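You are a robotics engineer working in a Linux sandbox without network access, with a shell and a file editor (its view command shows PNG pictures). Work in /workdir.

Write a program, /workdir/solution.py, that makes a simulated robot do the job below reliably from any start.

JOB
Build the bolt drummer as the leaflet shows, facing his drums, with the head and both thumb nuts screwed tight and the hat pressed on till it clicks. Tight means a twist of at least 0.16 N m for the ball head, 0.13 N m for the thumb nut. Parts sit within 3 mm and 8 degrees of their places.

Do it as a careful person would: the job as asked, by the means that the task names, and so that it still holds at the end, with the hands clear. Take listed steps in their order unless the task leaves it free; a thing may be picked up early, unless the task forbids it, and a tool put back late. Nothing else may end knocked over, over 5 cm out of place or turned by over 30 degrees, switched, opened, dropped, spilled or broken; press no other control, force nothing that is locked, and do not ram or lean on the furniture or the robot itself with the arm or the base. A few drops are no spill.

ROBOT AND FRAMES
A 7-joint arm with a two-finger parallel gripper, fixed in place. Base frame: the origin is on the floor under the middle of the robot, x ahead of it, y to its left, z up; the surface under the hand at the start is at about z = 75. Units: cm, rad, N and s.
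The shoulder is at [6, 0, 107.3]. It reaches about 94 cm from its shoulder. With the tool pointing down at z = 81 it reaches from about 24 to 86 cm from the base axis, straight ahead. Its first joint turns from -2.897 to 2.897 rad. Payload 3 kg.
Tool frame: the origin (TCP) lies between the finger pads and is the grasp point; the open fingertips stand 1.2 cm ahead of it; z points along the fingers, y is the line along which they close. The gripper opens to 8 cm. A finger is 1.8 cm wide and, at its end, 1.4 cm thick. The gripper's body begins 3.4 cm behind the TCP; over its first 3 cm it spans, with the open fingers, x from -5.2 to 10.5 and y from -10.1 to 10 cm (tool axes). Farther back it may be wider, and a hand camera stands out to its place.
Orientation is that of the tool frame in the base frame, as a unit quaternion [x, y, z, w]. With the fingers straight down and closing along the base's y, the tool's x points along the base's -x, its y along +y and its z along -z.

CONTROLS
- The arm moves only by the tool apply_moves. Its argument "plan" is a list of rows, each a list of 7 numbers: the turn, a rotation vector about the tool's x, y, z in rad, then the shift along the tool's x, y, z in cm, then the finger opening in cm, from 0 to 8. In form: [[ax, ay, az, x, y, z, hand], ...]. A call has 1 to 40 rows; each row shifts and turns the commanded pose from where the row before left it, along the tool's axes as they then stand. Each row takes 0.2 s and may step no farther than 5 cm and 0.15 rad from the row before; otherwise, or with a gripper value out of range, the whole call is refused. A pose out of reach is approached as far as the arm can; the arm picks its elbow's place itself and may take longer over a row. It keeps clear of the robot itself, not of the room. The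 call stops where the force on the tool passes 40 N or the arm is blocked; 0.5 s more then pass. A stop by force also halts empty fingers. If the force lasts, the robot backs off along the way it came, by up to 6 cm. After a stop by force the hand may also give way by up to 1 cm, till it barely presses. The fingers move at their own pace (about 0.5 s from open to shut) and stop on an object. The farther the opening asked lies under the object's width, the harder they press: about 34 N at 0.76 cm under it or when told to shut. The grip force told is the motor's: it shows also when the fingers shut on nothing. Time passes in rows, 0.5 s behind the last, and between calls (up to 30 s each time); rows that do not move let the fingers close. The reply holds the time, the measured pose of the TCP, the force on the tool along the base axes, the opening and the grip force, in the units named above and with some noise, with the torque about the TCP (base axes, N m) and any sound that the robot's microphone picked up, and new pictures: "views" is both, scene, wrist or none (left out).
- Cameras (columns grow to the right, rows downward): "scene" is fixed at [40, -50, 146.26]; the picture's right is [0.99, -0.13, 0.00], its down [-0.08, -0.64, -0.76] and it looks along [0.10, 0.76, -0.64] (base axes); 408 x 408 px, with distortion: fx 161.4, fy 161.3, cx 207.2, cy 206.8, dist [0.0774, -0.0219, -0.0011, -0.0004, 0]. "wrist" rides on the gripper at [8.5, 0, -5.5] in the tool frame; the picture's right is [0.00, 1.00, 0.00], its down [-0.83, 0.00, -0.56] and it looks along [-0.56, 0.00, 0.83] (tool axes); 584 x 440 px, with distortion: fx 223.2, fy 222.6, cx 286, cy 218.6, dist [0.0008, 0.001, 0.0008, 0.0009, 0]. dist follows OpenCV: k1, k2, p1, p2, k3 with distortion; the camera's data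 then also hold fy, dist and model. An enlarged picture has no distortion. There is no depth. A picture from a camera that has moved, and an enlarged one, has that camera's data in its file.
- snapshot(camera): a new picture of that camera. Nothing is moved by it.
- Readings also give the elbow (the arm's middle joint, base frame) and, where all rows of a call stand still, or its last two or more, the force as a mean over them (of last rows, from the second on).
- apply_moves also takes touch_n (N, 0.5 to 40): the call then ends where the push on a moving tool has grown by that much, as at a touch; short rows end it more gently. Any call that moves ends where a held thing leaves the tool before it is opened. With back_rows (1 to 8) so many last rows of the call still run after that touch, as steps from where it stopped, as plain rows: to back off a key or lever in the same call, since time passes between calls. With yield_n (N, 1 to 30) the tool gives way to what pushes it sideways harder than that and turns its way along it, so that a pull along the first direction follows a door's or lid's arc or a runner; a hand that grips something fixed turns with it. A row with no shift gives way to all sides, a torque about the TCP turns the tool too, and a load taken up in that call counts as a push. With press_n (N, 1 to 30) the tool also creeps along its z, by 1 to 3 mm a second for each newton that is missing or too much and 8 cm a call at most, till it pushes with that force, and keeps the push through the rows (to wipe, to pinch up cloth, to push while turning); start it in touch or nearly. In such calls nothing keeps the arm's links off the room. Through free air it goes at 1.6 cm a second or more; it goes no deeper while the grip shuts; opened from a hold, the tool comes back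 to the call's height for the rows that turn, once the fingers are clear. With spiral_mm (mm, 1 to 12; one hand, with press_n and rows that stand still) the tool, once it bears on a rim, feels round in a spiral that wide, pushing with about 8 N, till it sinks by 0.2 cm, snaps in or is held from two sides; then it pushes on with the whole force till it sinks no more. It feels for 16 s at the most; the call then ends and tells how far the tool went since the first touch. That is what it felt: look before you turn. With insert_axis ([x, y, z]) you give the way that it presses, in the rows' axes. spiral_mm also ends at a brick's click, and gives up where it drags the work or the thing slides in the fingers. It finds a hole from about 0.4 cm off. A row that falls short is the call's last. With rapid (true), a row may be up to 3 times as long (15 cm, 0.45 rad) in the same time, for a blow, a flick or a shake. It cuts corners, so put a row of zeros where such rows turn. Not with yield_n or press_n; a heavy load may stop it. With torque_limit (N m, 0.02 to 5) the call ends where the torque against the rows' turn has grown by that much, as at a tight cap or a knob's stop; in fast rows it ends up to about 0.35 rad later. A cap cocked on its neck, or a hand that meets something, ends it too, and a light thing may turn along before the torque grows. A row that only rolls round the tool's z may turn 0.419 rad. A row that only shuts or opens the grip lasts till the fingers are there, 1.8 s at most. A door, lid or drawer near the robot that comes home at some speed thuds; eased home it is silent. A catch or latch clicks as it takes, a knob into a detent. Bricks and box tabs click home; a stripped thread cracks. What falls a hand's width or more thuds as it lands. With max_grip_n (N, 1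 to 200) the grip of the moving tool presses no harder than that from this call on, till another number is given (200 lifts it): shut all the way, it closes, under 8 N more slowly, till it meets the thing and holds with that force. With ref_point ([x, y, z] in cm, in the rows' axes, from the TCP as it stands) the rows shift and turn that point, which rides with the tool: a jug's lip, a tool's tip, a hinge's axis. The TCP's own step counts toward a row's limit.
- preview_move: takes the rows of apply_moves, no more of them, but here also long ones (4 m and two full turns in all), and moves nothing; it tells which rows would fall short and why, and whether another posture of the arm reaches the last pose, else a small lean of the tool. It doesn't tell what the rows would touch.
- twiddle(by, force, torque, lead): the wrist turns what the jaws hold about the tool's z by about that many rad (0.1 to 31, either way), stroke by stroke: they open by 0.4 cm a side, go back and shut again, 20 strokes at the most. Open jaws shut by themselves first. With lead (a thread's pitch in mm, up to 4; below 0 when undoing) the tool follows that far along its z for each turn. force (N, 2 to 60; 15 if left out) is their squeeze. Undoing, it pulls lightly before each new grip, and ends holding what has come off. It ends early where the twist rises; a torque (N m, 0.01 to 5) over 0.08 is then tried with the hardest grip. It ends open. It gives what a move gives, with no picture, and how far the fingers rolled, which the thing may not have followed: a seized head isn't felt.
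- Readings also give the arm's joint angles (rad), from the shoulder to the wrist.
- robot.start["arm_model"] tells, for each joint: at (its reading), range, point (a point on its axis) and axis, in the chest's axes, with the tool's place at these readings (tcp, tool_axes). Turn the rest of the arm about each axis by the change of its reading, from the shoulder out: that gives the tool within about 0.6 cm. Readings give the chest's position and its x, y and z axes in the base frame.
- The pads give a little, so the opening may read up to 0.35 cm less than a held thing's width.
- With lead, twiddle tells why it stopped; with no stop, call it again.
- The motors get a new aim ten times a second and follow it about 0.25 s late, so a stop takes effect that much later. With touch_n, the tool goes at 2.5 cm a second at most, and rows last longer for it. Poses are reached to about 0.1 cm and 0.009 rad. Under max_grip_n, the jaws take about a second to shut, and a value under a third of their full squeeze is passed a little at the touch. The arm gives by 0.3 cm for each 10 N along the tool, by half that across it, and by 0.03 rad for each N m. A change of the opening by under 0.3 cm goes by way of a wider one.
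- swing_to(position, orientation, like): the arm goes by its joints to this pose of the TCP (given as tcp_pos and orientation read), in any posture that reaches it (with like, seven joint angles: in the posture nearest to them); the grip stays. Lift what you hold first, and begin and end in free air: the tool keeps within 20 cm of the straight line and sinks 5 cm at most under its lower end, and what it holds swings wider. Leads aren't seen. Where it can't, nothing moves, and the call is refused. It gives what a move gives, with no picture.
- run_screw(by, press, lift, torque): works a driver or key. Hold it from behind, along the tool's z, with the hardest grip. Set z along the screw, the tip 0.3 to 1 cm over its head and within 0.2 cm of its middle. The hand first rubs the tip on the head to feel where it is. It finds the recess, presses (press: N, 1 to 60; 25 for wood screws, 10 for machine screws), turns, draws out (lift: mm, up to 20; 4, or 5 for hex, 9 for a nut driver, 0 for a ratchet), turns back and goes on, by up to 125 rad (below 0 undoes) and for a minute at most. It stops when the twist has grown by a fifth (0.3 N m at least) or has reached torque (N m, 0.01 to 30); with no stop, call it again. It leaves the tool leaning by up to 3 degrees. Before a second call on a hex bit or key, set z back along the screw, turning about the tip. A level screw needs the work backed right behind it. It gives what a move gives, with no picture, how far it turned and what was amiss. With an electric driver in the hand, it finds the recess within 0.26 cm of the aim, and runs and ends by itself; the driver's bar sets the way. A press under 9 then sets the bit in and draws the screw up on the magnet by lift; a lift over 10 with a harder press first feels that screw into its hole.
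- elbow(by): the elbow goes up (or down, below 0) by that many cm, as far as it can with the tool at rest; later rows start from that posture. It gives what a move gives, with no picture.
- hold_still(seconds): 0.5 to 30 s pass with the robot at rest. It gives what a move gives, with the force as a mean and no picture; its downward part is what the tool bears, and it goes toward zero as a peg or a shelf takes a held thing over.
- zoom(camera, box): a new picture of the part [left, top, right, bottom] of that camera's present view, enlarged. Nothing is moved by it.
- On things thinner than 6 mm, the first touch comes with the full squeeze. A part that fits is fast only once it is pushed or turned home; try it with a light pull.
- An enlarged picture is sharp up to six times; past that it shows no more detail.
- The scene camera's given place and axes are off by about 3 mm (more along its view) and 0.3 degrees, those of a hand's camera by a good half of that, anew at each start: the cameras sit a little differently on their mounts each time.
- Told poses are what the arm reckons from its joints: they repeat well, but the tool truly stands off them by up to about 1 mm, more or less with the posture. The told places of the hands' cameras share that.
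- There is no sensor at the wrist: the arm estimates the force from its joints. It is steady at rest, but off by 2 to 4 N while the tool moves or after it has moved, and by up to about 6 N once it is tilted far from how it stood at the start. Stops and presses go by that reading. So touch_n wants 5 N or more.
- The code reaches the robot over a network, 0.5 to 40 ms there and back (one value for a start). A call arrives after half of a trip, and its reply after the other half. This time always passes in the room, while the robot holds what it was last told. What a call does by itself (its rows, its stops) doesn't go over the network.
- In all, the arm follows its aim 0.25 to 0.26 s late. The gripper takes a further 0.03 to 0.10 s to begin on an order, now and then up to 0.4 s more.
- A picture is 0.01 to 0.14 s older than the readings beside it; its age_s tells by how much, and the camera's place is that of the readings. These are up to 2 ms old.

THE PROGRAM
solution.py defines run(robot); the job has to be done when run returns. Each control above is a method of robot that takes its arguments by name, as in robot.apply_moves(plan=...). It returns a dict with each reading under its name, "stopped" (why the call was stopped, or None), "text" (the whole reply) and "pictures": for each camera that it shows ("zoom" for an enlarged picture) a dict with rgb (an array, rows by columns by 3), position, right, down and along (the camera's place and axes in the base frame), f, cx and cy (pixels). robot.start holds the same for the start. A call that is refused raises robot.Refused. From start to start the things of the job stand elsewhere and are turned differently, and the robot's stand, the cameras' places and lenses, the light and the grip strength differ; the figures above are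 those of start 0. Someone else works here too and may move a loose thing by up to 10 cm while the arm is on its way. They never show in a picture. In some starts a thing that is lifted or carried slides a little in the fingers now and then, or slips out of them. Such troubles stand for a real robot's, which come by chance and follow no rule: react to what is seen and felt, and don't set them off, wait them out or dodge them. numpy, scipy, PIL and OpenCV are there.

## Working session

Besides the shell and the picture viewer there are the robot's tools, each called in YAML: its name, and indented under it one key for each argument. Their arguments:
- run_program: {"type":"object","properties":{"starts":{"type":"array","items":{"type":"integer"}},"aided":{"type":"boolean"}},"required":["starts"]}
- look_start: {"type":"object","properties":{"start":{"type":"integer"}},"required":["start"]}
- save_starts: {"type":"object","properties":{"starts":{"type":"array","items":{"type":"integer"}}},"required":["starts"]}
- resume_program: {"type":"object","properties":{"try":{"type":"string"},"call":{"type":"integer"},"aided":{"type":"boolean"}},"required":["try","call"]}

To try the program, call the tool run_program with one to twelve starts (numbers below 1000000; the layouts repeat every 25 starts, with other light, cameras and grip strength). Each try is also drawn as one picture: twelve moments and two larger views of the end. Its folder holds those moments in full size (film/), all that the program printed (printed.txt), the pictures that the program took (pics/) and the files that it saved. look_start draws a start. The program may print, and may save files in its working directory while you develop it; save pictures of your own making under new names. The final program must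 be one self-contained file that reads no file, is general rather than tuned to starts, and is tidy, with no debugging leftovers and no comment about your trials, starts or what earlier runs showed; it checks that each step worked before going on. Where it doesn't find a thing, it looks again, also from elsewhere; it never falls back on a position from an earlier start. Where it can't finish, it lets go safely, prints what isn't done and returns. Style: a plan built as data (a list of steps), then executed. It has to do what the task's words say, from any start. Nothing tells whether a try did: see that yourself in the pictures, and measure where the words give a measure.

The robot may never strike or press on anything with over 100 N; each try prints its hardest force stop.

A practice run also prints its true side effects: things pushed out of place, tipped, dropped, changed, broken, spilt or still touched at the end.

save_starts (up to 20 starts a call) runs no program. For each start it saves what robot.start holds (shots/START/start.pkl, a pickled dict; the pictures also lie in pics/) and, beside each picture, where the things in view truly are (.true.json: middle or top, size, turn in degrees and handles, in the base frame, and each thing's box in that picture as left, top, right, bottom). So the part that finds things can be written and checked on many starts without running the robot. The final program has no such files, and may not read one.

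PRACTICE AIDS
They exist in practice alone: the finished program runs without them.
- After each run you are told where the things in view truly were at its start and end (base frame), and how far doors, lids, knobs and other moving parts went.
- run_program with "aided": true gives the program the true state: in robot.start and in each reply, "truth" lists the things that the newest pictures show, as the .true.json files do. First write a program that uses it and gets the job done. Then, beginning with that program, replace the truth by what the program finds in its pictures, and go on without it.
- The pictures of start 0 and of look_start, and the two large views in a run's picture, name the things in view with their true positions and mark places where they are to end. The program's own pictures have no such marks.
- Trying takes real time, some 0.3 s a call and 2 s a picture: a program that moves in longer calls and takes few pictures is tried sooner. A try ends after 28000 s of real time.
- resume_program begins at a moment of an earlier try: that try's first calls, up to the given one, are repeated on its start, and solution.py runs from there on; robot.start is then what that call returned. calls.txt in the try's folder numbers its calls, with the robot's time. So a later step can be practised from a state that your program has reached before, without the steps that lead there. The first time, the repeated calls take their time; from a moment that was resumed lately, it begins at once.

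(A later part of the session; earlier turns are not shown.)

```bash
cd /workdir; cat src/d_sight.py src/e_find.py
```

```text
# ---------------------------------------------------------------- fitting shapes to pictures

CLEAR = 30.0  # an edge with this many times the energy of the grain counts half
SPACING = 4.0  # pixels between outline points
CHANCE = 0.17  # the share of an outline that finds edges by chance


class View:
    """An undistorted picture with its camera, and the edges in it."""

    def __init__(self, picture, pose, covers=()):
        self.picture, self.pose, self.covers = picture, pose, list(covers)
        self.rgb, self.f, self.middle = picture["rgb"], picture["f"], np.array([picture["cx"], picture["cy"]])
        self.size, self.bearings = np.array(self.rgb.shape[1::-1]), {}

    @property
    def eye(self):
        return self.pose[:3, 3]

    def project(self, points):
        p = (points - self.eye) @ self.pose[:3, :3]
        return p[..., :2] / np.maximum(p[..., 2:], 0.1) * self.f + self.middle

    def project_shifted(self, points, offsets):
        """The pixels of the points (columns) at each offset (rows)."""
        axes = self.pose[:3, :3] @ [[self.f, 0, 0], [0, self.f, 0], [*self.middle, 1]]
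        x, y, z = np.float32((points - self.eye) @ axes).T[:, None] + np.float32(offsets @ axes).T[..., None]
        return np.stack([x / z, y / z], -1)

    def normals(self, points, tangents):
        return unit(self.project(points + 0.01 * tangents) - self.project(points))[..., ::-1] * [1, -1]

    def rays(self, pixels):
        p = (pixels - self.middle) / self.f
        return np.concatenate([p, np.ones_like(p[..., :1])], -1) @ self.pose[:3, :3].T

    def on_level(self, pixels, z):
        rays = self.rays(pixels)
        return self.eye + rays * (z - self.eye[2]) / np.minimum(rays[..., 2:], -1e-3)

    def shows(self, points, margin=2):
        pixels = self.project(points)
        return ((pixels > margin) & (pixels < self.size - 1 - margin)).all(-1)

    def scale(self, point):
        """Pixels per cm at that point."""
        return self.f / max((point - self.eye) @ self.pose[:3, 2], 1.0)

    @cached_property
    def gradients(self):
        """Each pixel's colour gradient, squared, as a vector of doubled angle."""
        image = cv2.GaussianBlur(np.sqrt(self.rgb.astype(np.float32) + 12), (0, 0), 0.9)
        gx, gy = cv2.Sobel(image, -1, 1, 0), cv2.Sobel(image, -1, 0, 1)
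        return np.stack([(gx * gx - gy * gy).sum(-1), 2 * (gx * gy).sum(-1)], -1)

    @cached_property
    def edges(self):
        """The gradients in units of the picture's grain."""
        return self.gradients / self.grain

    @cached_property
    def grain(self):
        return np.float32(np.percentile(length(self.gradients[::4, ::4]), 35) + 0.02)

    def bearing(self, sigma):
        """The way that clear edges run about each pixel."""
        sigma = 1.3 ** round(np.log(sigma) / np.log(1.3))
        if sigma not in self.bearings:
            soft = cv2.GaussianBlur(self.edges / (length(self.edges) + CLEAR)[..., None], (0, 0), sigma)
            self.bearings[sigma] = soft / np.maximum(length(soft), np.float32(1.5 / np.hypot(sigma, 1.5)))[..., None]
        return self.bearings[sigma]

    def without(self, bodies):
        """The same view less the edges that some known bodies account for."""
        known = np.zeros((*self.rgb.shape[:2], 3), np.float32)
        for shape, pose in bodies:
            if shape.radius > 5 or self.shows(carry(pose, shape.centre), -3 * self.scale(carry(pose, shape.centre))):
                points, tangents = seen_outline(shape, pose, self)
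                x, y = np.rint(self.project(points)).astype(int).T
                known[y, x] = np.column_stack([doubled(self.normals(points, tangents)), np.ones(len(x))])
        known = cv2.boxFilter(known, -1, (9, 9), normalize=False)
        along = (unit(known[..., :2]) * unit(self.edges)).sum(-1) * (known[..., 2] > 0.5)
        view = View(self.picture, self.pose, self.covers)
        view.grain, view.gradients = self.grain, self.gradients * np.clip(2.5 - 3 * along, 0, 1)[..., None] ** 2
        return view

    def colours(self, points):
        return sample(self.rgb, self.project(points)[None])[0].astype(float)


def told_pose(picture):
    return frame(picture["right"], picture["down"], picture["along"], picture["position"])


def sample(image, pixels):
    return cv2.remap(image, pixels.astype(np.float32), None, cv2.INTER_LINEAR, borderMode=cv2.BORDER_CONSTANT)


def doubled(normals):
    x, y = normals[..., 0], normals[..., 1]
    return np.stack([x * x - y * y, 2 * x * y], -1)


class Trace:
    """The edges that a view shows beside some outline points."""

    def __init__(self, view, points, tangents, reach):
        self.view, self.points = view, points
        self.pixels, self.normals = view.project(points), view.normals(points, tangents)
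        steps = np.arange(-np.ceil(reach) - 1, np.ceil(reach) + 2)
        tensor = sample(view.edges, self.pixels[:, None] + steps[:, None] * self.normals[:, None])
        energy = 3 * (tensor * doubled(self.normals)[:, None]).sum(-1) - 2 * length(tensor)
        strength = np.sqrt(np.maximum(energy, 0))
        before, here, after = strength[:, :-2], strength[:, 1:-1], strength[:, 2:]
        peak = (here > before) & (here >= after)
        self.offsets = steps[1:-1] + peak * 0.5 * (after - before) / np.maximum(2 * here - before - after, 1e-6)
        self.weights = peak * here ** 2 / (here ** 2 + CLEAR)

    def match(self, moved, sigma):
        """For outline points moved so far along their normals: the way to the best edge, and its worth."""
        gaps = self.offsets - moved[:, None]
        worth = self.weights * np.exp(-0.5 * (gaps / sigma) ** 2)
        best = np.arange(len(worth)), worth.argmax(1)
        return gaps[best], worth[best]

    def slopes(self, pivot):
        """How a turn about the pivot and a shift move each point along its normal, in pixels."""
        view = self.view
        p = (self.points - view.eye) @ view.pose[:3, :3]
        inward = -(self.normals * p[:, :2]).sum(1) / p[:, 2]
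        shifts = np.column_stack([self.normals, inward]) * view.f / p[:, 2:] @ view.pose[:3, :3].T
        return np.hstack([np.cross(self.points - pivot, shifts), shifts])


def seen_outline(shape, pose, view, covers=(), spacing=SPACING):
    """The outline points and tangents of a shape that a view shows past the covering (shape, pose) pairs."""
    step = spacing / view.scale(carry(pose, shape.centre))
    points, tangents = shape.outline(carry(inverse(pose), view.eye), step, lambda p: view.shows(carry(pose, p)))
    points, tangents = carry(pose, points), tangents @ pose[:3, :3].T
    keep = np.ones(len(points), bool)
    sight = Rod(carry(pose, shape.centre), view.eye, shape.radius)
    for cover, place in [*covers, *view.covers]:
        if sight.distance(carry(place, cover.centre)) < cover.radius:
            back = inverse(place)
            keep[keep] = ~cover.covers(carry(back, points[keep]), carry(back, view.eye))
    return points[keep], tangents[keep]


def lattice(spans, step):
    """Offsets on a grid that reaches both ways along each row of spans."""
    grids = [np.linspace(-1, 1, 1 + 2 * int(np.ceil(length(span) / step))) for span in spans]
    return np.stack(np.meshgrid(*grids), -1).reshape(-1, len(spans)) @ spans


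def all_round(worths, ways):
    """The sum of what outline points found beyond chance; it counts less where all their edges run one way."""
    total = (worths - CHANCE).sum(-1)
    return total - np.minimum(length((worths - CHANCE) @ ways), np.abs(total)) ** 2 / (np.abs(total) + 1e-9)


def edges_met(view, points, tangents, offsets, step):
    """For each offset of an outline, about how many of its points meet an edge."""
    if not len(points):
        return np.zeros(len(offsets))
    bearing = view.bearing(0.6 * step * view.scale(points[0]))
    ways = doubled(view.normals(points, tangents))
    met = sample(bearing, view.project_shifted(points, offsets)) * ways.astype(np.float32)
    return all_round(np.clip(met[..., 0] + met[..., 1], -0.2, 1), ways)


def sweep(shape, poses, views, spans, step, covers=()):
    """Of some poses, shifted on a grid along the rows of spans, the one whose outline meets the most edges."""
    offsets = lattice(np.array(spans), step)
    met = [sum(edges_met(view, *seen_outline(shape, pose, view, covers, 10), offsets, step) for view in views)
           for pose in poses]
    i, j = np.unravel_index(np.argmax(met), np.shape(met))
    return shift(*offsets[j]) @ poses[i]


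class Match(NamedTuple):
    pose: np.ndarray
    support: float  # the share of the outline that was found
    proof: float  # its length in cm, less what chance would give


def nudged(pose, pivot, change):
    return shift(*(pivot + change[3:])) @ turn(change[:3]) @ shift(*-pivot) @ pose


def fit(shape, pose, views, freedom, reach, covers=(), pivot=None):
    """Moves a shape until its outline lies on the edges in the views.

    The columns of freedom are the likely changes (turn about the pivot, shift); reach is how far
    the outline may be off, in cm.
    """
    start, amounts = pose, np.zeros(freedom.shape[1])
    pivot = carry(pose, shape.centre) if pivot is None else pivot
    scales = [view.scale(pivot) for view in views]
    while True:
        sigmas = [max(reach * s / 2, 0.9) for s in scales]
        outlines = [seen_outline(shape, pose, view, covers) for view in views]
        traces = [(Trace(view, *outline, 3 * sigma), sigma)
                  for view, outline, sigma in zip(views, outlines, sigmas) if len(outline[0])]
        if not traces:
            return Match(start, 0.0, 0.0)
        slopes = [trace.slopes(pivot + (freedom @ amounts)[3:]) @ freedom for trace, _ in traces]
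        traced = amounts
        for _ in range(6):
            normal, pull, worths = np.eye(len(amounts)), -amounts, []
            for (trace, sigma), slope in zip(traces, slopes):
                gaps, worth = trace.match(slope @ (amounts - traced), sigma)
                weighted = slope.T * worth / (3 * sigma) ** 2
                normal, pull = normal + weighted @ slope, pull + weighted @ gaps
                worths.append(worth)
            amounts = amounts + np.linalg.solve(normal, pull)
        pose = nudged(start, pivot, freedom @ amounts)
        if max(sigmas) <= 0.9:
            proof = sum(all_round(worth, doubled(trace.normals)) * SPACING / trace.view.scale(pivot)
                        for worth, (trace, _) in zip(worths, traces))
            return Match(pose, float(np.concatenate(worths).mean()), float(proof))
        reach *= 0.45


def likelier(expected, other):
    """The expected match or part, unless the other has clearly more proof."""
    return other if other.proof > max(1.15 * expected.proof, expected.proof + 0.5) else expected


def loose(turns, shifts, axes=np.eye(4)):
    """Freedom to turn about and shift along the given axes by about so much."""
    return np.kron(np.eye(2), axes[:3, :3]) * np.concatenate([np.broadcast_to(turns, 3), np.broadcast_to(shifts, 3)])


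# ---------------------------------------------------------------- finding things

def board_in(views):
    """The pose of the blue board in the views' frame, to about 2 cm; None where they don't show it."""
    axis = np.arange(-100.0, 100.0, 0.5)
    grid = np.stack(np.meshgrid(axis, axis, [BOARD]), -1)[:, :, 0]
    blues = []
    for view in views:
        red, _, blue = np.float32(sample(view.rgb, view.project(grid))).transpose(2, 0, 1)
        blues.append(np.where(view.shows(grid), np.clip((blue - red) / (blue + red + 10) / 0.06 - 1.5, -1, 1), np.nan))
    blue, guesses = np.nan_to_num(np.fmax.reduce(blues)), []
    for yaw in np.arange(0, 2 * np.pi, deg(2)):
        turned = carry(turn(Z * yaw), grid)[..., :2]
        level = sample(blue, (turned - axis[0]) * 2)
        board, margin, plate = (cv2.boxFilter(level, -1, size, normalize=False)
                                for size in ((137, 59), (153, 75), (41, 25)))
        worth = (2 * board - margin - 2 * np.roll(plate, -10, 0)) / (137 * 59)
        guesses.append((worth.max(), shift(*turned.reshape(-1, 2)[worth.argmax()]) @ turn(Z * yaw)))
    worth, pose = max(guesses, key=lambda guess: guess[0])
    return pose if worth > 0.4 else None


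@cache
def rough_outline(shape, direction):
    return shape.outline(shape.centre + 28 * unit(np.array(direction, float)), 0.4)


def rough_match(shape, pose, views, offsets):
    """The best of some shifts of a pose, and about how many cm of its outline meet edges there."""
    met = 0
    for view in views:
        direction = unit(carry(inverse(pose), view.eye) - shape.centre)
        points, tangents = rough_outline(shape, tuple(np.rint(4 * direction)))
        points, tangents = carry(pose, points), tangents @ pose[:3, :3].T
        shown = view.shows(points)
        met = met + edges_met(view, points[shown], tangents[shown], offsets, 0.25)
    return shift(*offsets[met.argmax()]) @ pose, 0.4 * met.max()


def warmth(points, views):
    """How much redder than blue some points look."""
    shares = []
    for view in views:
        if view.shows(points).any():
            red, _, blue = view.colours(points[view.shows(points)]).T
            shares.append(np.median((red - blue) / (red + blue + 10)))
    return np.mean(shares) if shares else 0.0


def depth_in(body, others):
    """How deep a body reaches into any of some others."""
    (shape, pose), deepest = body, 0.0
    for other, place in others:
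        if length(carry(pose, shape.centre) - carry(place, other.centre)) < shape.radius + other.radius:
            between = inverse(place) @ pose
            deepest = max(deepest, -other.distance(carry(between, shape.cloud)).min(),
                          -shape.distance(carry(inverse(between), other.cloud)).min())
    return deepest


def gap_to(point, bodies):
    return min(shape.distance(carry(inverse(pose), point)) for shape, pose in bodies)


def busyness(view):
    """How much strong edge lies about every fourth pixel, apart from the things at the back of the desk."""
    pixels = np.stack(np.meshgrid(*(np.arange(0, side, 4.0) for side in view.size)), -1)
    ground = view.on_level(pixels, DESK + 0.1)
    free = (np.min([block.distance(ground) for block in NEIGHBOURS], 0) > 0.5) & (ground[..., 1] > FRONT + 0.4)
    energy = length(view.gradients) ** 2
    strong = cv2.blur(energy / (energy + 800), (4, 4))[::4, ::4] * free
    return cv2.GaussianBlur(strong, (0, 0), 0.1 * view.scale(np.median(ground, (0, 1))))


def busy_spots(views, x, y):
    """The places over a patch of the ground where all views show something, the busiest first."""
    grid = np.stack(np.meshgrid(np.arange(x[0] - 1, x[1] + 1, 0.25), np.arange(y[0] - 1, y[1] + 1, 0.25), [0.0]), -1)
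    grid = grid[:, :, 0] + ground_under(grid) * Z
    heights = np.array([0.6, 1.3, 2.0, 2.8, 3.6, 4.5])
    maps = [busyness(view) for view in views]
    votes = np.array([np.min([sample(busy, view.project(grid + Z * height) / 4) for view, busy in zip(views, maps)], 0)
                      * (1 - 0.06 * height) for height in heights])
    best = votes.max(0)
    peaks = (best == cv2.dilate(best, np.ones((5, 5)))) & (best > 0.06)
    peaks[:2], peaks[-2:], peaks[:, :2], peaks[:, -2:] = (False,) * 4
    return (grid + Z * heights[votes.argmax(0)][..., None])[peaks][np.argsort(-best[peaks])]


def settled(name, pose, views, covers, reach):
    """A part fitted from about this pose; upright where nothing speaks against that."""
    shape = KIT[name].shape
    match = fit(shape, pose, views, loose(0.15, 0.3), reach, covers)
    axis = match.pose[:3, 2] * np.sign(match.pose[2, 2])
    if angle(axis, Z) < deg(7):
        upright = nudged(match.pose, carry(match.pose, shape.centre), np.append(np.cross(axis, Z), np.zeros(3)))
        plain = fit(shape, upright, views, loose((0.004, 0.004, 0.1), 0.1), 0.1, covers)
        if plain.proof > 0.93 * match.proof:
            match = plain
    return Part(name, right_way_up(KIT[name], match.pose, views), match.support, match.proof)


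def right_way_up(kind, pose, views):
    """The pose, or the flipped one where the colour of the end that shows asks for that."""
    if not kind.pale_top:
        return pose
    facing = np.array([unit(carry(inverse(pose), view.eye))[2] for view in views])
    best = np.abs(facing).argmax()
    end = carry(pose, ring(Z * kind.height * (facing[best] > 0), Z, 0.8, 0.3)[0])
    return pose @ kind.flip if (warmth(end, [views[best]]) < 0.17) != (facing[best] > 0) else pose


def believable(part, views, others):
    """Whether a fitted part has its colour, and rests on something without reaching into it."""
    cloud = carry(part.pose, part.kind.shape.cloud)
    height = (cloud[:, 2] - ground_under(cloud)).min()
    return (part.support > 0.22 and height > -0.35 and depth_in(part.body, others) < 0.3
            and (height < 0.4 or gap_to(part.middle, others) < 1.0)
            and min(block.distance(cloud).min() for block in NEIGHBOURS) > -0.4
            and (not part.kind.warm or warmth((cloud + part.middle / 4) / 1.25, views) > 0.1))


def judged(guesses, views, others, count=7):
    """The likeliest of some rough guesses (name, pose, worth), fitted; those that hold up, the best first."""
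    likely = sorted((guess for guess in guesses if guess[2] > 0.5), key=lambda guess: -guess[2])[:count]
    parts = [settled(name, pose, views, others, 0.4) for name, pose, _ in likely]
    return sorted((part for part in parts if believable(part, views, others)), key=lambda part: -part.worth)


def guesses_about(spot, views, names):
    """Rough guesses at what lies on the ground about a spot."""
    foot, guesses = np.append(spot[:2], ground_under(spot)), []
    for name in names:
        kind, bests = KIT[name], []
        for rest in kind.rests:
            rough = []
            for posture in kind.postures(rest):
                offsets = lattice(np.diag(np.maximum(carry(posture, kind.trunk).max(0) + 0.2, 1.0))[:2], 0.25)
                offsets[:, 2] = ground_under(foot + offsets) - foot[2]
                rough.append((name, *rough_match(kind.shape, shift(*foot) @ posture, views, offsets)))
            bests.append(max(rough, key=lambda guess: guess[2]))
        guesses += sorted(bests, key=lambda guess: -guess[2])[:1 + len(bests) // 3]
    return guesses


def guesses_on(rest, views, names):
    """Rough guesses at what stands upright on a peg's shoulder."""
    guesses = []
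    for name in names:
        kind = KIT[name]
        foot = shift(*rest - Z * kind.mouth)
        turns = np.arange(0, 2 * np.pi / kind.sides, 0.17) if kind.sides else [0]
        rough = [(name, *rough_match(kind.shape, foot @ turn(Z * a), views, np.zeros((1, 3)))) for a in turns]
        guesses.append(max(rough, key=lambda guess: guess[2]))
    return guesses


def recognise(views, x, y, names, known):
    """What parts of some kinds the views may show on a patch of the ground, apart from the known bodies."""
    others, parts, sure = FITTINGS + known, [], []
    for px, py, _, shoulder, _ in PEGS:
        if x[0] < px < x[1] and y[0] < py < y[1]:
            found = judged(guesses_on(np.array([px, py, shoulder]), views, names), views, others)
            found = [part for part in found if length(part.pose[:2, 3] - (px, py)) < 0.25 and part.pose[2, 2] > 0.98]
            parts, sure = parts + found, sure + [part.body for part in found[:1] if part.certain]
    views = [view.without([(BASE, HERE), (RACK, HERE), *known, *sure]) for view in views]
    for spot in busy_spots(views, x, y):
        if gap_to(spot, others + sure) > 0.7 and min(block.distance(spot) for block in NEIGHBOURS) > 0.3:
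            found = judged(guesses_about(spot, views, names), views, others + sure)
            parts, sure = parts + found, sure + [part.body for part in found[:1] if part.certain]
    return parts


def picked_out(candidates, names):
    """The best choice of some candidates that can be there together, one at most for each entry of names."""
    rivalries = []
    for part in sorted(candidates, key=lambda part: -part.worth):
        for rivals in rivalries:
            if length(part.middle - rivals[0].middle) < 1.0 or depth_in(part.body, [rivals[0].body]) > 0.25:
                rivals.append(part)
                break
        else:
            rivalries.append([part])
    table = [[next((part for part in rivals if part.name == name), None) for name in names] for rivals in rivalries]
    worths = np.reshape([[max(part.worth, 0) if part else 0 for part in row] for row in table], (-1, len(names)))
    return [table[i][j] for i, j in zip(*linear_sum_assignment(worths, maximize=True)) if table[i][j]]
```

```bash
cd /workdir; cat src/f_reach.py src/g_arm.py src/h_bench.py
```

```text
# ---------------------------------------------------------------- what the arm can reach

SHOULDER = (6.0, 0.0, 0.0)  # from the chest
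UPPER_ARM, FOREARM, WRIST_BACK, WRIST_ASIDE, FOREARM_BEND = 32.66, 39.28, 20.7, 8.8, deg(12.1)


def dot(a, b):
    return (a * b).sum(-1)


class Posture:
    """How the arm stands, with its elbow up, at each of some tool poses."""

    def __init__(self, tools, shoulder):
        x, z, tip = tools[..., :3, 0], tools[..., :3, 2], tools[..., :3, 3]
        aside = unit((tip - shoulder) * (1, 1, 0))
        for _ in range(6):
            self.wrist = tip - WRIST_BACK * z - WRIST_ASIDE * aside
            self.span, way = length(self.wrist - shoulder), unit(self.wrist - shoulder)
            left = unit(np.cross(Z, way))
            cosine = (FOREARM ** 2 + self.span ** 2 - UPPER_ARM ** 2) / (2 * FOREARM * self.span)
            dip = (np.arccos(np.clip(cosine, -1, 1)) + FOREARM_BEND)[..., None]
            self.forearm = np.cos(dip) * way - np.sin(dip) * np.cross(way, left)
            aside = unit(self.forearm - dot(self.forearm, z)[..., None] * z)
        self.hinge = np.cross(aside, z)
        self.bend = np.arccos(np.clip(dot(self.forearm, z), -1, 1))
        self.swivel = np.arccos(np.clip(dot(self.hinge, left), -1, 1))
        self.roll = wrap(np.arctan2(dot(np.cross(x, aside), z), -dot(x, aside)) + 0.78) - 0.78

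    @property
    def strain(self):
        """How awkward it is; infinite where the arm can't take it or would touch the room."""
        nearness = np.stack([(self.span - 67) / 4.8, (38 - self.span) / 12, (0.6 - self.bend) / 0.4,
                             (self.swivel - 1.1) / 0.85, (self.roll - 1.2) / 0.8, (-2.75 - self.roll) / 0.8])
        strain = (1.3 * np.maximum(nearness, 0) ** 2 + 100 * np.maximum(nearness - 0.75, 0) ** 2).sum(0)
        links = np.stack([self.wrist + 7 * self.hinge, self.wrist - 7 * self.hinge, self.wrist - 14 * self.forearm])
        gap = np.min([block.distance(links).min(0) for block in NEIGHBOURS] + [links[..., 2].min(0) - 78], 0)
        return np.where((nearness.max(0) < 1) & (gap > 7), strain, np.inf)


def way_between(a, b, shoulder):
    """Tool poses from a to b that turn the wrist the way that stays within its range."""
    def split(pose):
        lean = aligning(-Z, pose[:3, 2])
        x = (inverse(lean) @ pose)[:3, 0]
        roll = Posture(pose, shoulder).roll
        return cv2.Rodrigues(lean[:3, :3])[0][:, 0], roll + wrap(azimuth(pose[:3, 3]) - np.arctan2(-x[1], -x[0]) - roll)

    def azimuth(point):
        return np.arctan2(point[1] - shoulder[1], point[0] - shoulder[0])

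    (lean_a, roll_a), (lean_b, roll_b) = split(a), split(b)
    count = 2 + int(max(length(b[:3, 3] - a[:3, 3]) / 4, (abs(roll_b - roll_a) + length(lean_a) + length(lean_b)) / 0.12))
    for straightening in (0, 1):
        poses = []
        for t in np.linspace(0, 1, count):
            point = (1 - t) * a[:3, 3] + t * b[:3, 3]
            lean = ((1 - t) * lean_a + t * lean_b) * (1 - straightening * np.sin(np.pi * t))
            poses.append(shift(*point) @ turn(lean) @ downward(azimuth(point) - (1 - t) * roll_a - t * roll_b, (0, 0, 0)))
        if np.isfinite(Posture(np.array(poses), shoulder).strain).all():
            break
    return poses


# ---------------------------------------------------------------- keeping clear

def rise_past(planes, points):
    """How far a convex body must rise to leave all of some points behind it."""
    up = np.where(np.abs(planes[:, 2]) < 1e-6, 1e-6, planes[:, 2])
    crossings = (points @ planes[:, :3].T + planes[:, 3]) / up
    enters, leaves = crossings[:, up > 0].max(1), crossings[:, up < 0].min(1)
    return leaves[enters < leaves].max(initial=-np.inf)


class Room:
    """The things that the hand keeps clear of: the fixed ones and the given bodies."""

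    def __init__(self, bodies):
        self.points = np.vstack([carry(pose, shape.cloud) for shape, pose in FITTINGS + bodies])

    def plus(self, body):
        room = Room([body])
        room.points = np.vstack([self.points, carry(body[1], body[0].cloud)])
        return room

    def near(self, corners, margin):
        low, high = corners.min(0) - margin, corners.max(0) + margin
        x, y, z = self.points.T
        return self.points[(z > low[2]) & (x > low[0]) & (x < high[0]) & (y > low[1]) & (y < high[1])]

    def rise(self, tool, blocks, margin):
        """How far some blocks that ride on the tool must rise to be clear, there and all the way up."""
        needed = -np.inf
        for block in blocks:
            rim, normals = carry(tool, block.rim), block.planes[:, :3] @ tool[:3, :3].T
            planes = np.column_stack([normals, block.planes[:, 3] - normals @ tool[:3, 3] - margin])
            needed = max(needed, rise_past(planes, self.near(rim, margin)),
                         (ground_under(rim, margin) + margin - rim[:, 2]).max())
            for neighbour in NEIGHBOURS:
                if neighbour.distance(rim).min() < margin:
                    needed = max(needed, rise_past(neighbour.planes * (1, 1, -1, 1) - (0, 0, 0, margin), rim * (1, 1, -1)))
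        return needed

    def headroom(self, tool, opening, margin=0.1):
        """How far the hand must rise to be clear; its body keeps more distance than its fingers."""
        return max(self.rise(tool, fingers(round(opening, 1)).solids, margin), self.rise(tool, HAND, margin + 0.2))

    def touches(self, tool, blocks, margin):
        back = inverse(tool)
        return any(block.distance(carry(back, self.near(carry(tool, block.rim), margin))).min(initial=np.inf) < margin
                   for block in blocks)


# ---------------------------------------------------------------- the arm

class Setback(Exception):
    """Something did not go as planned; the step can be taken up anew."""


class Failure(Exception):
    """The job can't go on."""


class Arm:
    """Moves the tool and takes pictures, reckoning in the frame of origin."""

    def __init__(self, robot):
        self.robot, self.reading = robot, dict(robot.start)
        self.origin, self.correction, self.opening, self.clicked = np.eye(4), np.eye(4), 8.0, False
        self.lens = robot.snapshot(camera="wrist")["pictures"]["wrist"]
        self.mount = inverse(self.tool) @ told_pose(self.lens)

    def call(self, control, **arguments):
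        try:
            reply = getattr(self.robot, control)(**arguments)
        except self.robot.Refused as refusal:
            raise Setback(str(refusal)) from refusal
        self.reading.update(reply)
        self.clicked |= any(line.startswith("heard") and ("snap" in line or "click" in line)
                            for line in reply["text"].splitlines())
        return reply

    @property
    def tool(self):
        axes = Rotation.from_quat(self.reading["orientation"]).as_matrix().T
        return inverse(self.origin) @ frame(*axes, self.reading["tcp_pos"])

    @property
    def shoulder(self):
        return carry(inverse(self.origin), np.add(self.reading["chest position"], SHOULDER))

    @property
    def width(self):
        return self.reading["grip_width"]

    @property
    def fingers(self):
        return fingers(round(self.width, 1)), self.tool

    def strain(self, tools):
        return Posture(np.asarray(tools), self.shoulder).strain

    def rows(self, start, end, pace):
        """A straight way from one pose to another."""
        way, rotation = end[:3, 3] - start[:3, 3], turn_between(start, end)
        count = int(max(1, np.ceil(length(way) / pace), np.ceil(length(rotation) / 0.14)))
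        return [[*rotation / count, *way @ (start @ turn(rotation * i / count))[:3, :3] / count, self.opening]
                for i in range(count)]

    def rest(self, count=1):
        return [[0.0] * 6 + [self.opening]] * int(count)

    def run_rows(self, rows, **options):
        """Tells whether all rows ran without a stop."""
        for first in range(0, len(rows), 40):
            if self.call("apply_moves", plan=np.array(rows[first:first + 40]).tolist(), **options)["stopped"]:
                return False
        return True

    def move(self, *poses, pace=4.5):
        """Goes through some poses in free air."""
        poses, rows = [self.tool, *poses], []
        for a, b in zip(poses, poses[1:]):
            upright = length((b - a)[:2, 3]) < 0.3 < abs(b[2, 3] - a[2, 3])
            rows += self.rest(upright and bool(rows)) + self.rows(a, b, pace) + self.rest(upright)
        if not self.run_rows(rows + self.rest(not upright)):
            raise Setback(self.reading["stopped"])

    def settle(self, pose):
        """Takes up the small rest of the way to a pose."""
        for _ in range(4):
            if length(self.tool[:3, 3] - pose[:3, 3]) < 0.05 and length(turn_between(self.tool, pose)) < 0.008:
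                return
            self.move(pose)
        if length(self.tool[:3, 3] - pose[:3, 3]) > 0.2 or length(turn_between(self.tool, pose)) > 0.03:
            raise Setback("the arm falls short of its aim")

    def feel(self, pose, pace):
        """Goes slowly to a pose, and tells whether it got there without meeting anything."""
        for _ in range(6):
            before = self.tool[:3, 3]
            if self.run_rows(self.rows(self.tool, pose, pace), touch_n=7):
                return True
            if length(self.tool[:3, 3] - before) < 0.15 or self.width < 0.3:
                break
        return False

    def rise(self, height, pace=2.0):
        self.move(shift(z=height) @ self.tool, pace=pace)

    def travel(self, goal, room, load=()):
        """Goes to a pose over the things in the room; load are blocks that ride on the tool."""
        poses = way_between(self.tool, goal, self.shoulder)
        lowest, opening = min(poses[0][2, 3], goal[2, 3]), max(self.opening, self.width)
        needed = np.array([max(lowest, pose[2, 3] + max(room.headroom(pose, opening, 1.2), room.rise(pose, load, 1.5)))
                           for pose in poses])
        needed[[0, -1]] = np.maximum(needed[[0, -1]], (poses[0][2, 3], goal[2, 3]))
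        spacing = length((poses[1] - poses[0])[:2, 3]) + 8 * length(turn_between(poses[0], poses[1]))
        apart = np.abs(np.subtract.outer(*[np.arange(len(poses))] * 2))
        heights = (needed - 0.5 * spacing * np.maximum(apart - 1, 0)).max(1)
        poses = [shift(z=height - pose[2, 3]) @ pose for pose, height in zip(poses, heights)]
        self.move(*poses, pace=3.0 if load else 4.8)
        if length(self.tool[:3, 3] - poses[-1][:3, 3]) > 1.0 or length(turn_between(self.tool, goal)) > 0.08:
            raise Setback("the arm falls short of its aim")
        if heights[-1] > goal[2, 3] + 0.1:
            self.move(goal, pace=3.0)

    @property
    def crooked(self):
        """Whether the elbow has strayed from over the way to the wrist."""
        way = Posture(self.tool, self.shoulder).wrist - self.shoulder
        aside = unit(np.cross(Z, way)) @ (carry(inverse(self.origin), self.reading["elbow"]) - self.shoulder)
        return abs(aside) > 8 or abs(self.reading["joint angles"][2]) > 1.3

    def straighten(self):
        """Goes to a place high over the desk's near side, in a posture with the elbow up."""
        self.rise(max(103 - self.tool[2, 3], 0), pace=4.0)
        out = unit(-self.shoulder * (1, 1, 0))
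        home = downward(np.arctan2(out[1], out[0]), (*(self.shoulder + 48 * out)[:2], 104))
        self.move(*way_between(self.tool, home, self.shoulder))
        home = self.origin @ home
        self.call("swing_to", position=home[:3, 3].tolist(),
                  orientation=Rotation.from_matrix(home[:3, :3]).as_quat().tolist(),
                  like=[float(np.arctan2(-home[1, 0], -home[0, 0])), 0, 0, 2.3, 0, 0.9, 0])

    def grip(self, opening, **options):
        self.opening = float(np.clip(opening, 0, 8))
        self.run_rows(self.rest(2), **options)

    def camera(self, tool):
        return View(self.lens, tool @ self.mount @ self.correction)

    def look(self, points):
        """A picture by the wrist camera, enlarged so as to hold these points."""
        camera = self.camera(self.tool)
        pixels, whole = camera.project(points), camera.size / 2
        low, high = np.clip(pixels.min(0), 0, 2 * whole), np.clip(pixels.max(0), 0, 2 * whole)
        half = np.clip(((high - low) / 2 / whole).max(), 1 / 6, 1) * whole
        middle = np.clip((low + high) / 2, half, 2 * whole - half)
        reply = self.robot.zoom(camera="wrist", box=[*map(float, middle - half), *map(float, middle + half)])
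        return self.view(reply["pictures"]["zoom"], [self.fingers])

    def view(self, picture, covers=()):
        return View(picture, inverse(self.origin) @ told_pose(picture) @ self.correction, covers)

    def calibrate(self):
        """Finds how the wrist camera truly sits from where it sees the open fingers; tells whether it did."""
        tool, pads = self.tool, pad_edges(self.width)
        views = [self.look(carry(tool, [(0.3, side * (self.width / 2 + 0.5), -0.2)])) for side in (-1, 1)]
        views, camera = [self.view(view.picture) for view in views], views[0].pose
        seen = sweep(pads, [tool], views, camera[:3, :3].T * [[0.6], [0.6], [0.9]], 0.08)
        match = fit(pads, seen, views, loose(0.001, 0.25, camera), 0.1, pivot=camera[:3, 3])
        if match.support > 0.5:
            self.correction = self.correction @ inverse(camera) @ tool @ inverse(match.pose) @ camera
        return match.support > 0.5


# ---------------------------------------------------------------- keeping track of the parts

AHEAD = deg(90)
WHOLE_DESK, WIDER_DESK = ((-47, 35), (FRONT, 21.5)), ((-60, 45), (FRONT, 23))
STATIONS = [((-10, -2.5, 101.5), (10, -2.5, 101.5)),  # pairs of places to look at a patch from
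            ((7, -9, 98), (-7, 3, 98)),
            ((-9, -9, 97), (6, 4, 99))]


def about(point, radius):
    return point + corners((-radius, radius), (-radius, radius), (-0.6 * radius, 0.6 * radius))


def levelled(pose):
    """The level frame that puts the plinth where this pose of the board does."""
    yaw = turn(Z * np.arctan2(pose[1, 0], pose[0, 0]))
    return shift(*carry(pose, PLINTH.centre) - carry(yaw, PLINTH.centre)) @ yaw


def camera_turn(views, places):
    """How the camera is turned on its mount, from the places where views from several sides put one point."""
    slopes = np.array([view.pose[:3, :3] @ np.cross(np.eye(3), carry(inverse(view.pose), place)).T
                       for view, place in zip(views, places)])
    slopes, errors = (slopes - slopes.mean(0)).reshape(-1, 3), (np.mean(places, 0) - places).ravel()
    return turn(np.linalg.solve(slopes.T @ slopes + 100 * np.eye(3), slopes.T @ errors))


class Bench:
    """What lies loose, what is built, and the looking that finds it out."""

    def __init__(self, arm, names):
        self.arm, self.names, self.loose, self.built, self.mistaken = arm, names, [], [], []
        self.viewpoints = cycle(STATIONS)

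    def bodies(self, without=None):
        return [part.body for part in self.loose + self.built if part is not without]

    def room(self, without=None):
        return Room(self.bodies(without))

    @property
    def unbuilt(self):
        return Counter(self.names) - Counter(part.name for part in self.built)

    @property
    def missing(self):
        return list((self.unbuilt - Counter(part.name for part in self.loose)).elements())

    def strike_off(self, part):
        self.loose.remove(part)
        self.mistaken.append(part)

    def enter(self, part):
        """Lists a part as loose; where that is one too many, the least likely other goes, and its place is told."""
        others = sorted((other for other in self.loose if other.name == part.name), key=lambda other: other.worth)
        self.loose.append(part)
        if len(others) >= self.unbuilt[part.name]:
            self.strike_off(others[0])
            return others[0].middle

    def find_board(self):
        """Puts the arm's origin on the board, and calibrates the camera."""
        arm = self.arm
        scene = arm.robot.start["pictures"]["scene"]
        views = [View(picture, told_pose(picture)) for picture in (scene, arm.lens)]
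        for azimuth in (0, 0.9, -0.9, None):
            if (board := board_in(views)) is not None:
                break
            if azimuth is None:
                raise Failure("the board is not to be seen")
            arm.move(*way_between(arm.tool, turn(Z * azimuth) @ downward(0, (50, 0, 115)), arm.shoulder))
            views.append(arm.look(about(arm.tool[:3, 3], 100)))
        arm.origin = board
        arm.straighten()
        if not any(self.measure_board(np.array([0, -5, rise])) for rise in (0, -3, 3)):
            raise Failure("the board can't be measured")

    def measure_board(self, middle):
        """Looks at the board from four places to settle its pose and the camera's; tells whether that held up."""
        arm, whole, close = self.arm, [], []
        for station in self.stations(middle, [(-12, -7, 101), (12, -7, 101), (12, 7, 98), (-12, 7, 98)]):
            self.visit(station)
            whole += [arm.look(BASE.cloud)] if len(whole) < 2 else []
            close.append(arm.look(about(PLINTH.centre, 9)))
        if (board := board_in(whole)) is None:
            return False
        board = fit(BASE, board, whole, loose((0.002, 0.002, 0.03), (0.6, 0.6, 0.2)), 1.2).pose
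        places = [carry(fit(PLINTH, board, [view], loose(0.004, 0.3), 0.5).pose, PLINTH.centre) for view in close]
        arm.correction = arm.correction @ camera_turn(close, places)
        if not arm.calibrate():
            return False
        views = [arm.view(view.picture) for view in whole + close]
        match = fit(BASE, board, views, loose((0.002, 0.002, 0.02), 0.4), 0.8)
        arm.origin = arm.origin @ levelled(match.pose)
        return match.support > 0.3

    def stations(self, middle, offsets):
        """Tool poses at these offsets from a place, drawn toward the arm till it takes them with ease."""
        poses = np.array([downward(AHEAD, middle + offset) for offset in offsets])
        away = (middle - self.arm.shoulder) * (1, 1, 0)
        ways = [shift(*unit(away) * np.sign(50 - length(away)) * way) @ poses for way in range(40)]
        return min(ways, key=lambda way: max(self.arm.strain(way).max(), 0.3))

    def visit(self, station):
        """Takes the hand to a place to look from, or as near to it as the arm gets."""
        for again in (False, True):
            if again or self.arm.crooked:
                self.arm.straighten()
            with suppress(Setback):
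                return self.arm.travel(station, self.room())

    def find(self, name, last_seen=None):
        """A loose part of that name; it is looked for near where it was last seen, then everywhere."""
        patches = [WHOLE_DESK, WHOLE_DESK, WIDER_DESK]
        if last_seen is not None:
            patches.insert(0, ((last_seen[0] - 13, last_seen[0] + 13), np.clip(last_seen[1] + [-13, 13], FRONT, 24)))
        while name not in [part.name for part in self.loose]:
            if not patches:
                raise Failure(f"the {name} is nowhere to be seen")
            self.survey(*patches.pop(0))
        return max((part for part in self.loose if part.name == name), key=lambda part: part.worth)

    def survey(self, x, y):
        """Looks over a patch of the desk, tile by tile, for the missing parts."""
        xs, ys = (np.linspace(*span, 1 + int(np.ceil((span[1] - span[0]) / size))) for span, size in ((x, 21), (y, 15)))
        tiles = [(a, b) for row, b in enumerate(zip(ys, ys[1:])) for a in list(zip(xs, xs[1:]))[::(-1) ** row]]
        names, candidates, sure = self.missing, [], []
        offsets, self.arm.opening = next(self.viewpoints), 8.0
        for a, b in tiles:
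            views = []
            for station in self.stations(np.array([np.mean(a), np.mean(b), 0]), offsets):
                self.visit(station)
                views.append(self.arm.look(corners((a[0] - 2.5, a[1] + 2.5), (b[0] - 2.5, b[1] + 2.5), (DESK + 2,))))
            found = recognise(views, a, b, sorted(set(names)), self.bodies() + [part.body for part in sure])
            candidates += [part for part in found if not any(part.name == other.name and not part.certain
                           and length(part.middle - other.middle) < 0.5 for other in self.mistaken)]
            sure = [part for part in picked_out(candidates, names) if part.certain]
            if len(sure) == len(names):
                break
        self.loose += picked_out(candidates, names)
```

```bash
cd /workdir; cat src/i_plan.py src/k_job.py
```

```text
# ---------------------------------------------------------------- planning how to move a part

PAD_POINTS = [(0, 0.2, 0), (0, 0.5, 0.05), (0, 0.8, 0.2),  # where on a pad a part may lie: x, z and cost
              (0.3, 0.7, 0.25), (-0.3, 0.7, 0.25), (0.58, 0.88, 0.6), (-0.58, 0.88, 0.6)]
LETTING_GO = 0.8  # how far the fingers open to let go


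class Seat(NamedTuple):
    """Where a part is to be put."""
    pose: np.ndarray
    lead: float = 0.0  # how far above that it first meets its post
    slack: float = 0.0

    @property
    def drop(self):
        """How far it may slide down by itself."""
        return max(self.lead - 1.0, 0.1) + self.slack


class Grasp(NamedTuple):
    pose: np.ndarray  # of the tool as it comes, in the part's frame
    closed: np.ndarray  # the same, once the part has settled between the fingers
    width: float
    span: float  # what the fingers must go round
    cost: float


class Picks(NamedTuple):
    """The grasps that may suit a part where it lies."""
    grasps: list
    bounds: np.ndarray  # the least that each may cost
    best: callable  # tells for an index the true cost, and the grasp at the best of the part's like sides


class Move(NamedTuple):
    cost: float
    grasp: Grasp
    seat: Seat


def grasps_at(kind, pinches, pitch_step, pad_points):
    grasps = []
    for middle, way, width, cost, skew in pinches:
        span = width / np.cos(skew) + 2 * abs(np.tan(skew))
        for side in (1, -1) if kind.sides == 1 else (1,):
            across = shift(*middle) @ aligning(Y, side * way)
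            skewed = shift(*middle) @ turn(np.cross(way, Z) * skew) @ shift(*np.negative(middle))
            for pitch, (x, z, pad_cost) in product(deg(np.arange(0, 360, pitch_step)), pad_points):
                closed = across @ turn(Y * pitch) @ shift(-x, 0, -z)
                grasps.append(Grasp(skewed @ closed, closed, width, span, cost + pad_cost))
    return grasps


@cache
def sure_grasps(kind):
    return grasps_at(kind, kind.pinches, 7.5, PAD_POINTS)


@cache
def all_grasps(kind):
    return sure_grasps(kind) + grasps_at(kind, kind.handles, 10, PAD_POINTS[1:3] + PAD_POINTS[5:])


def cheapest(bounds, cost_of, enough):
    """The least (cost, index, detail) by cost_of, trying indices in the order of lower bounds for their costs."""
    best = np.inf, None, None
    for index in np.argsort(bounds):
        if bounds[index] >= best[0] or not enough:
            break
        cost, detail = cost_of(index)
        enough -= np.isfinite(cost)
        best = (cost, index, detail) if cost < best[0] else best
    return best


class Planner:
    """Finds grasps that suit both where a part lies and where it goes; room is all but that part."""

    def __init__(self, kind, room, shoulder, shunned=()):
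        self.kind, self.room, self.shoulder, self.shunned = kind, room, shoulder, shunned
        self.corners = np.vstack([block.faces.reshape(-1, 3) for block in HAND[:3]])
        self.corners = np.vstack([np.unique(self.corners, axis=0), corners((-0.9, 0.9), (-1.5, 1.5), (1.2,))])

    def bounds(self, tools, drop=0.0):
        """The least that some tool poses cost: for their lean, the arm's strain and their height over the ground."""
        lean, bounds = np.arccos(np.clip(-tools[..., 2, 2], -1, 1)), np.full(tools.shape[:-2], np.inf)
        tools, fair = tools[lean < deg(65)], lean < deg(65)
        points = self.corners @ tools[:, :3, :3].transpose(0, 2, 1) + tools[:, None, :3, 3]
        low = np.maximum((ground_under(points) + 0.1 - points[..., 2]).max(-1, initial=0), 0)
        bounds[fair] = np.where(low > drop, np.inf, Posture(tools, self.shoulder).strain + (lean[fair] / 0.6) ** 2)
        return bounds

    def pick_cost(self, tool, grasp, room):
        """What a pick costs for its tightness, and the opening to come down with."""
        cost = sum(1.5 for other in self.shunned if np.abs(other - tool).max() < 0.4)
        if not room.touches(tool, fingers(round(grasp.span + 0.3, 1)).solids, 0.08):
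            for spare, margin, tightness in ((1.6, 0.3, 0), (1.4, 0.1, 0.3), (2.6, 0.1, 0.4), (0.7, 0.1, 0.8)):
                if grasp.span + spare <= 8.2 and room.headroom(tool, min(grasp.span + spare, 8), margin) <= 0:
                    return cost + tightness, min(grasp.span + spare, 8)
        return np.inf, None

    def opening(self, part, grasp):
        """The opening to come down with for a grasp; None where it can't be taken."""
        tool = part.pose @ grasp.pose
        if np.isfinite(self.bounds(tool[None])[0]):
            return self.pick_cost(tool, grasp, self.room.plus(part.body))[1]

    def put_cost(self, tool, width, seat):
        """What putting a part costs for how far above its seat the hand must stop, and that height."""
        height = max(self.room.headroom(tool, width + LETTING_GO, 0.12), 0)
        if height <= seat.drop:
            height = max(height, self.room.rise(tool, fingers(round(width, 1)).solids, 0.12))
        return (height * (0.3 if self.kind.sides else 0.12) if height <= seat.drop else np.inf), height

    def best_put(self, tools, bounds, width, seat):
        def cost_of(i):
            cost, height = self.put_cost(tools[i], width, seat)
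            return bounds[i] + cost, height
        return cheapest(bounds, cost_of, 5)

    def put(self, held, width, seat, near=None):
        """For a part held so: the cost, its pose on the seat and the height to let go at. Near is a tool pose to keep to."""
        poses = seat.pose @ self.kind.alike
        tools = poses @ inverse(held)
        bounds = self.bounds(tools, seat.drop)
        if near is not None:
            bounds += 3 * np.minimum(np.abs(tools - near)[:, :3, :3].max((1, 2)), 0.3)
        cost, index, height = self.best_put(tools, bounds, width, seat)
        return cost, None if index is None else poses[index], height

    def options(self, pose, tools, drop=0.0):
        """Some tool poses in the part's frame (rows), on a part in all its like poses (columns), and their bounds."""
        tools = (pose @ self.kind.alike)[None] @ np.reshape(tools, (-1, 1, 4, 4))
        return tools, self.bounds(tools, drop)

    def picks(self, pose, grasps):
        tools, bounds = self.options(pose, [grasp.pose for grasp in grasps])
        bounds += np.array([[grasp.cost] for grasp in grasps])
        fair, room = np.flatnonzero(np.isfinite(bounds).any(1)), self.room.plus((self.kind.shape, pose))

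        @cache
        def best(index):
            g = fair[index]
            cost, i, _ = cheapest(bounds[g], lambda i: (bounds[g, i] + self.pick_cost(tools[g, i], grasps[g], room)[0], 0), 5)
            alike = self.kind.alike[i or 0]
            return cost, grasps[g]._replace(pose=alike @ grasps[g].pose, closed=alike @ grasps[g].closed)

        return Picks([grasps[g] for g in fair], bounds[fair].min(1), best)

    def floor(self, picks, seat):
        """The least that a move with one of some picks to a seat may cost."""
        bounds = self.options(seat.pose, [grasp.closed for grasp in picks.grasps], seat.drop)[1]
        return (picks.bounds + bounds.min(1)).min(initial=np.inf)

    def move(self, picks, seat):
        """The best move with one of some picks straight to a seat, or None."""
        tools, bounds = self.options(seat.pose, [grasp.closed for grasp in picks.grasps], seat.drop)

        def cost_of(g):
            putting = self.best_put(tools[g], bounds[g], picks.grasps[g].width, seat)[0]
            picking, grasp = picks.best(g) if np.isfinite(putting) else (np.inf, None)
            return picking + putting, grasp

        cost, _, grasp = cheapest(picks.bounds + bounds.min(1), cost_of, 25)
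        return grasp and Move(cost, grasp, seat)

    def free_spots(self):
        """Some places on the board with room for the part, the best first."""
        grid = np.stack(np.meshgrid(np.arange(-30, 31, 1.5), np.arange(-11, 12, 1.5), [BOARD]), -1).reshape(-1, 3)
        free = np.minimum(KDTree(self.room.points[:, :2]).query(grid[:, :2])[0], PLATE_BLOCK.distance(grid + 0.5 * Z))
        worth = np.where(free > self.kind.shape.radius + 1, np.minimum(free, 7), -np.inf)
        worth -= np.abs(length((grid - self.shoulder)[:, :2]) - 62) / 6
        spots = []
        for _ in range(3):
            spots.append(grid[worth.argmax()])
            worth[length(grid - spots[-1]) < 10] -= 10
        return spots

    def detour(self, picks, seat):
        """The best first move of two that take the part to a seat by way of a free place, at the cost of both."""
        stands = [self.kind.postures(down) for down in self.kind.stands or self.kind.rests[:2]]
        stops = [Seat(shift(*spot) @ posture) for spot in self.free_spots()
                 for postures in stands for posture in postures[::1 + len(postures) // 14]]
        onward = [self.picks(stop.pose, sure_grasps(self.kind)) for stop in stops]

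        def cost_of(i):
            first = self.move(picks, stops[i])
            second = first and self.move(onward[i], seat)
            return (first.cost + second.cost, first) if second else (np.inf, None)

        floors = np.array([self.floor(picks, stop) + self.floor(again, seat) for stop, again in zip(stops, onward)])
        cost, _, first = cheapest(floors, cost_of, 3)
        return first and first._replace(cost=cost)

    def plan(self, pose, seat):
        """The next move to make with a part that is to go to a seat, or None."""
        direct = self.move(self.picks(pose, sure_grasps(self.kind)), seat)
        if direct and direct.cost < 6:
            return direct
        detour = self.detour(self.picks(pose, all_grasps(self.kind)), seat)
        return detour if not direct or detour and detour.cost + 1 < direct.cost else direct


# ---------------------------------------------------------------- the job

def on(support, z, name, yaw=0.0, action="slide_on", thread=None):
    """The step that puts a part over a post or pin (x, y, top) down to height z."""
    x, y, top = support
    return Step(action, name, Seat(shift(x, y, z) @ turn(Z * yaw), top - z - KIT[name].mouth), thread)


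CENTRE_POST, LEFT_POST, RIGHT_POST = (0, 8.8, 86.6), (-8.21, 6.6, 83.46), (8.21, 6.6, 84.49)
LEFT_PIN, RIGHT_PIN, CROWN = (-4.2, 3, 80.2), (4.2, 3, 80.2), (0, 8.8, 88.25)
HEAD_THREAD = Thread(pitch=0.125, entry=0.45, grip=1.75, spare=-0.7, stroke=0.4, twist=0.2)
NUT_THREAD = Thread(pitch=0.1, entry=0.62, grip=1.42, spare=1.0, stroke=1.0, twist=0.1)

PLAN = [  # in the leaflet's order
    on(LEFT_PIN, PLATE, "brass sleeve"),
    on(RIGHT_PIN, PLATE, "brass sleeve"),
    on(CENTRE_POST, PLATE, "long nut"),
    Step("slide_on", "ball bearing", Seat(shift(0, 1.3, 78.73) @ turn(X * deg(90)), 0.7)),
    on(CENTRE_POST, 79.6, "wide washer"),
    on(RIGHT_PIN, 79.1, "six-sided drum"),
    on(LEFT_PIN, 79.1, "copper drum"),
    on(CENTRE_POST, 79.85, "leg nut", yaw=deg(1)),  # tightening the head turns both nuts back a little
    on(RIGHT_POST, PLATE, "tall sleeve"),
    on(LEFT_POST, PLATE, "steel sleeve"),
    on(CENTRE_POST, 81.05, "coil spring"),
    on(LEFT_POST, 80.9, "small cymbal"),
    on(CENTRE_POST, 84.08, "arm nut", yaw=deg(2)),
    on(RIGHT_POST, 82.9, "large cymbal"),
    on(LEFT_POST, 81.35, "felt washer"),
    on(CENTRE_POST, 85.2, "ball head", action="screw_on", thread=HEAD_THREAD),
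    on(LEFT_POST, 81.83, "small cymbal"),
    on(CROWN, 87.72, "hat", action="press_on"),
    on(LEFT_POST, 82.27, "thumb nut", action="screw_on", thread=NUT_THREAD),
    on(RIGHT_POST, 83.37, "thumb nut", action="screw_on", thread=NUT_THREAD),
]


def run(robot):
    arm, steps = Arm(robot), list(PLAN)
    builder = Builder(arm, Bench(arm, [step.name for step in steps]))
    try:
        builder.bench.find_board()
        while steps:
            builder.do(steps[0])
            steps.pop(0)
        print("The drummer is built.")
    except (Failure, Setback) as reason:
        print(f"Stopped: {reason}. Not done: {', '.join(step.name for step in steps)}.")
    builder.recover()
    with suppress(Setback):
        arm.straighten()
```

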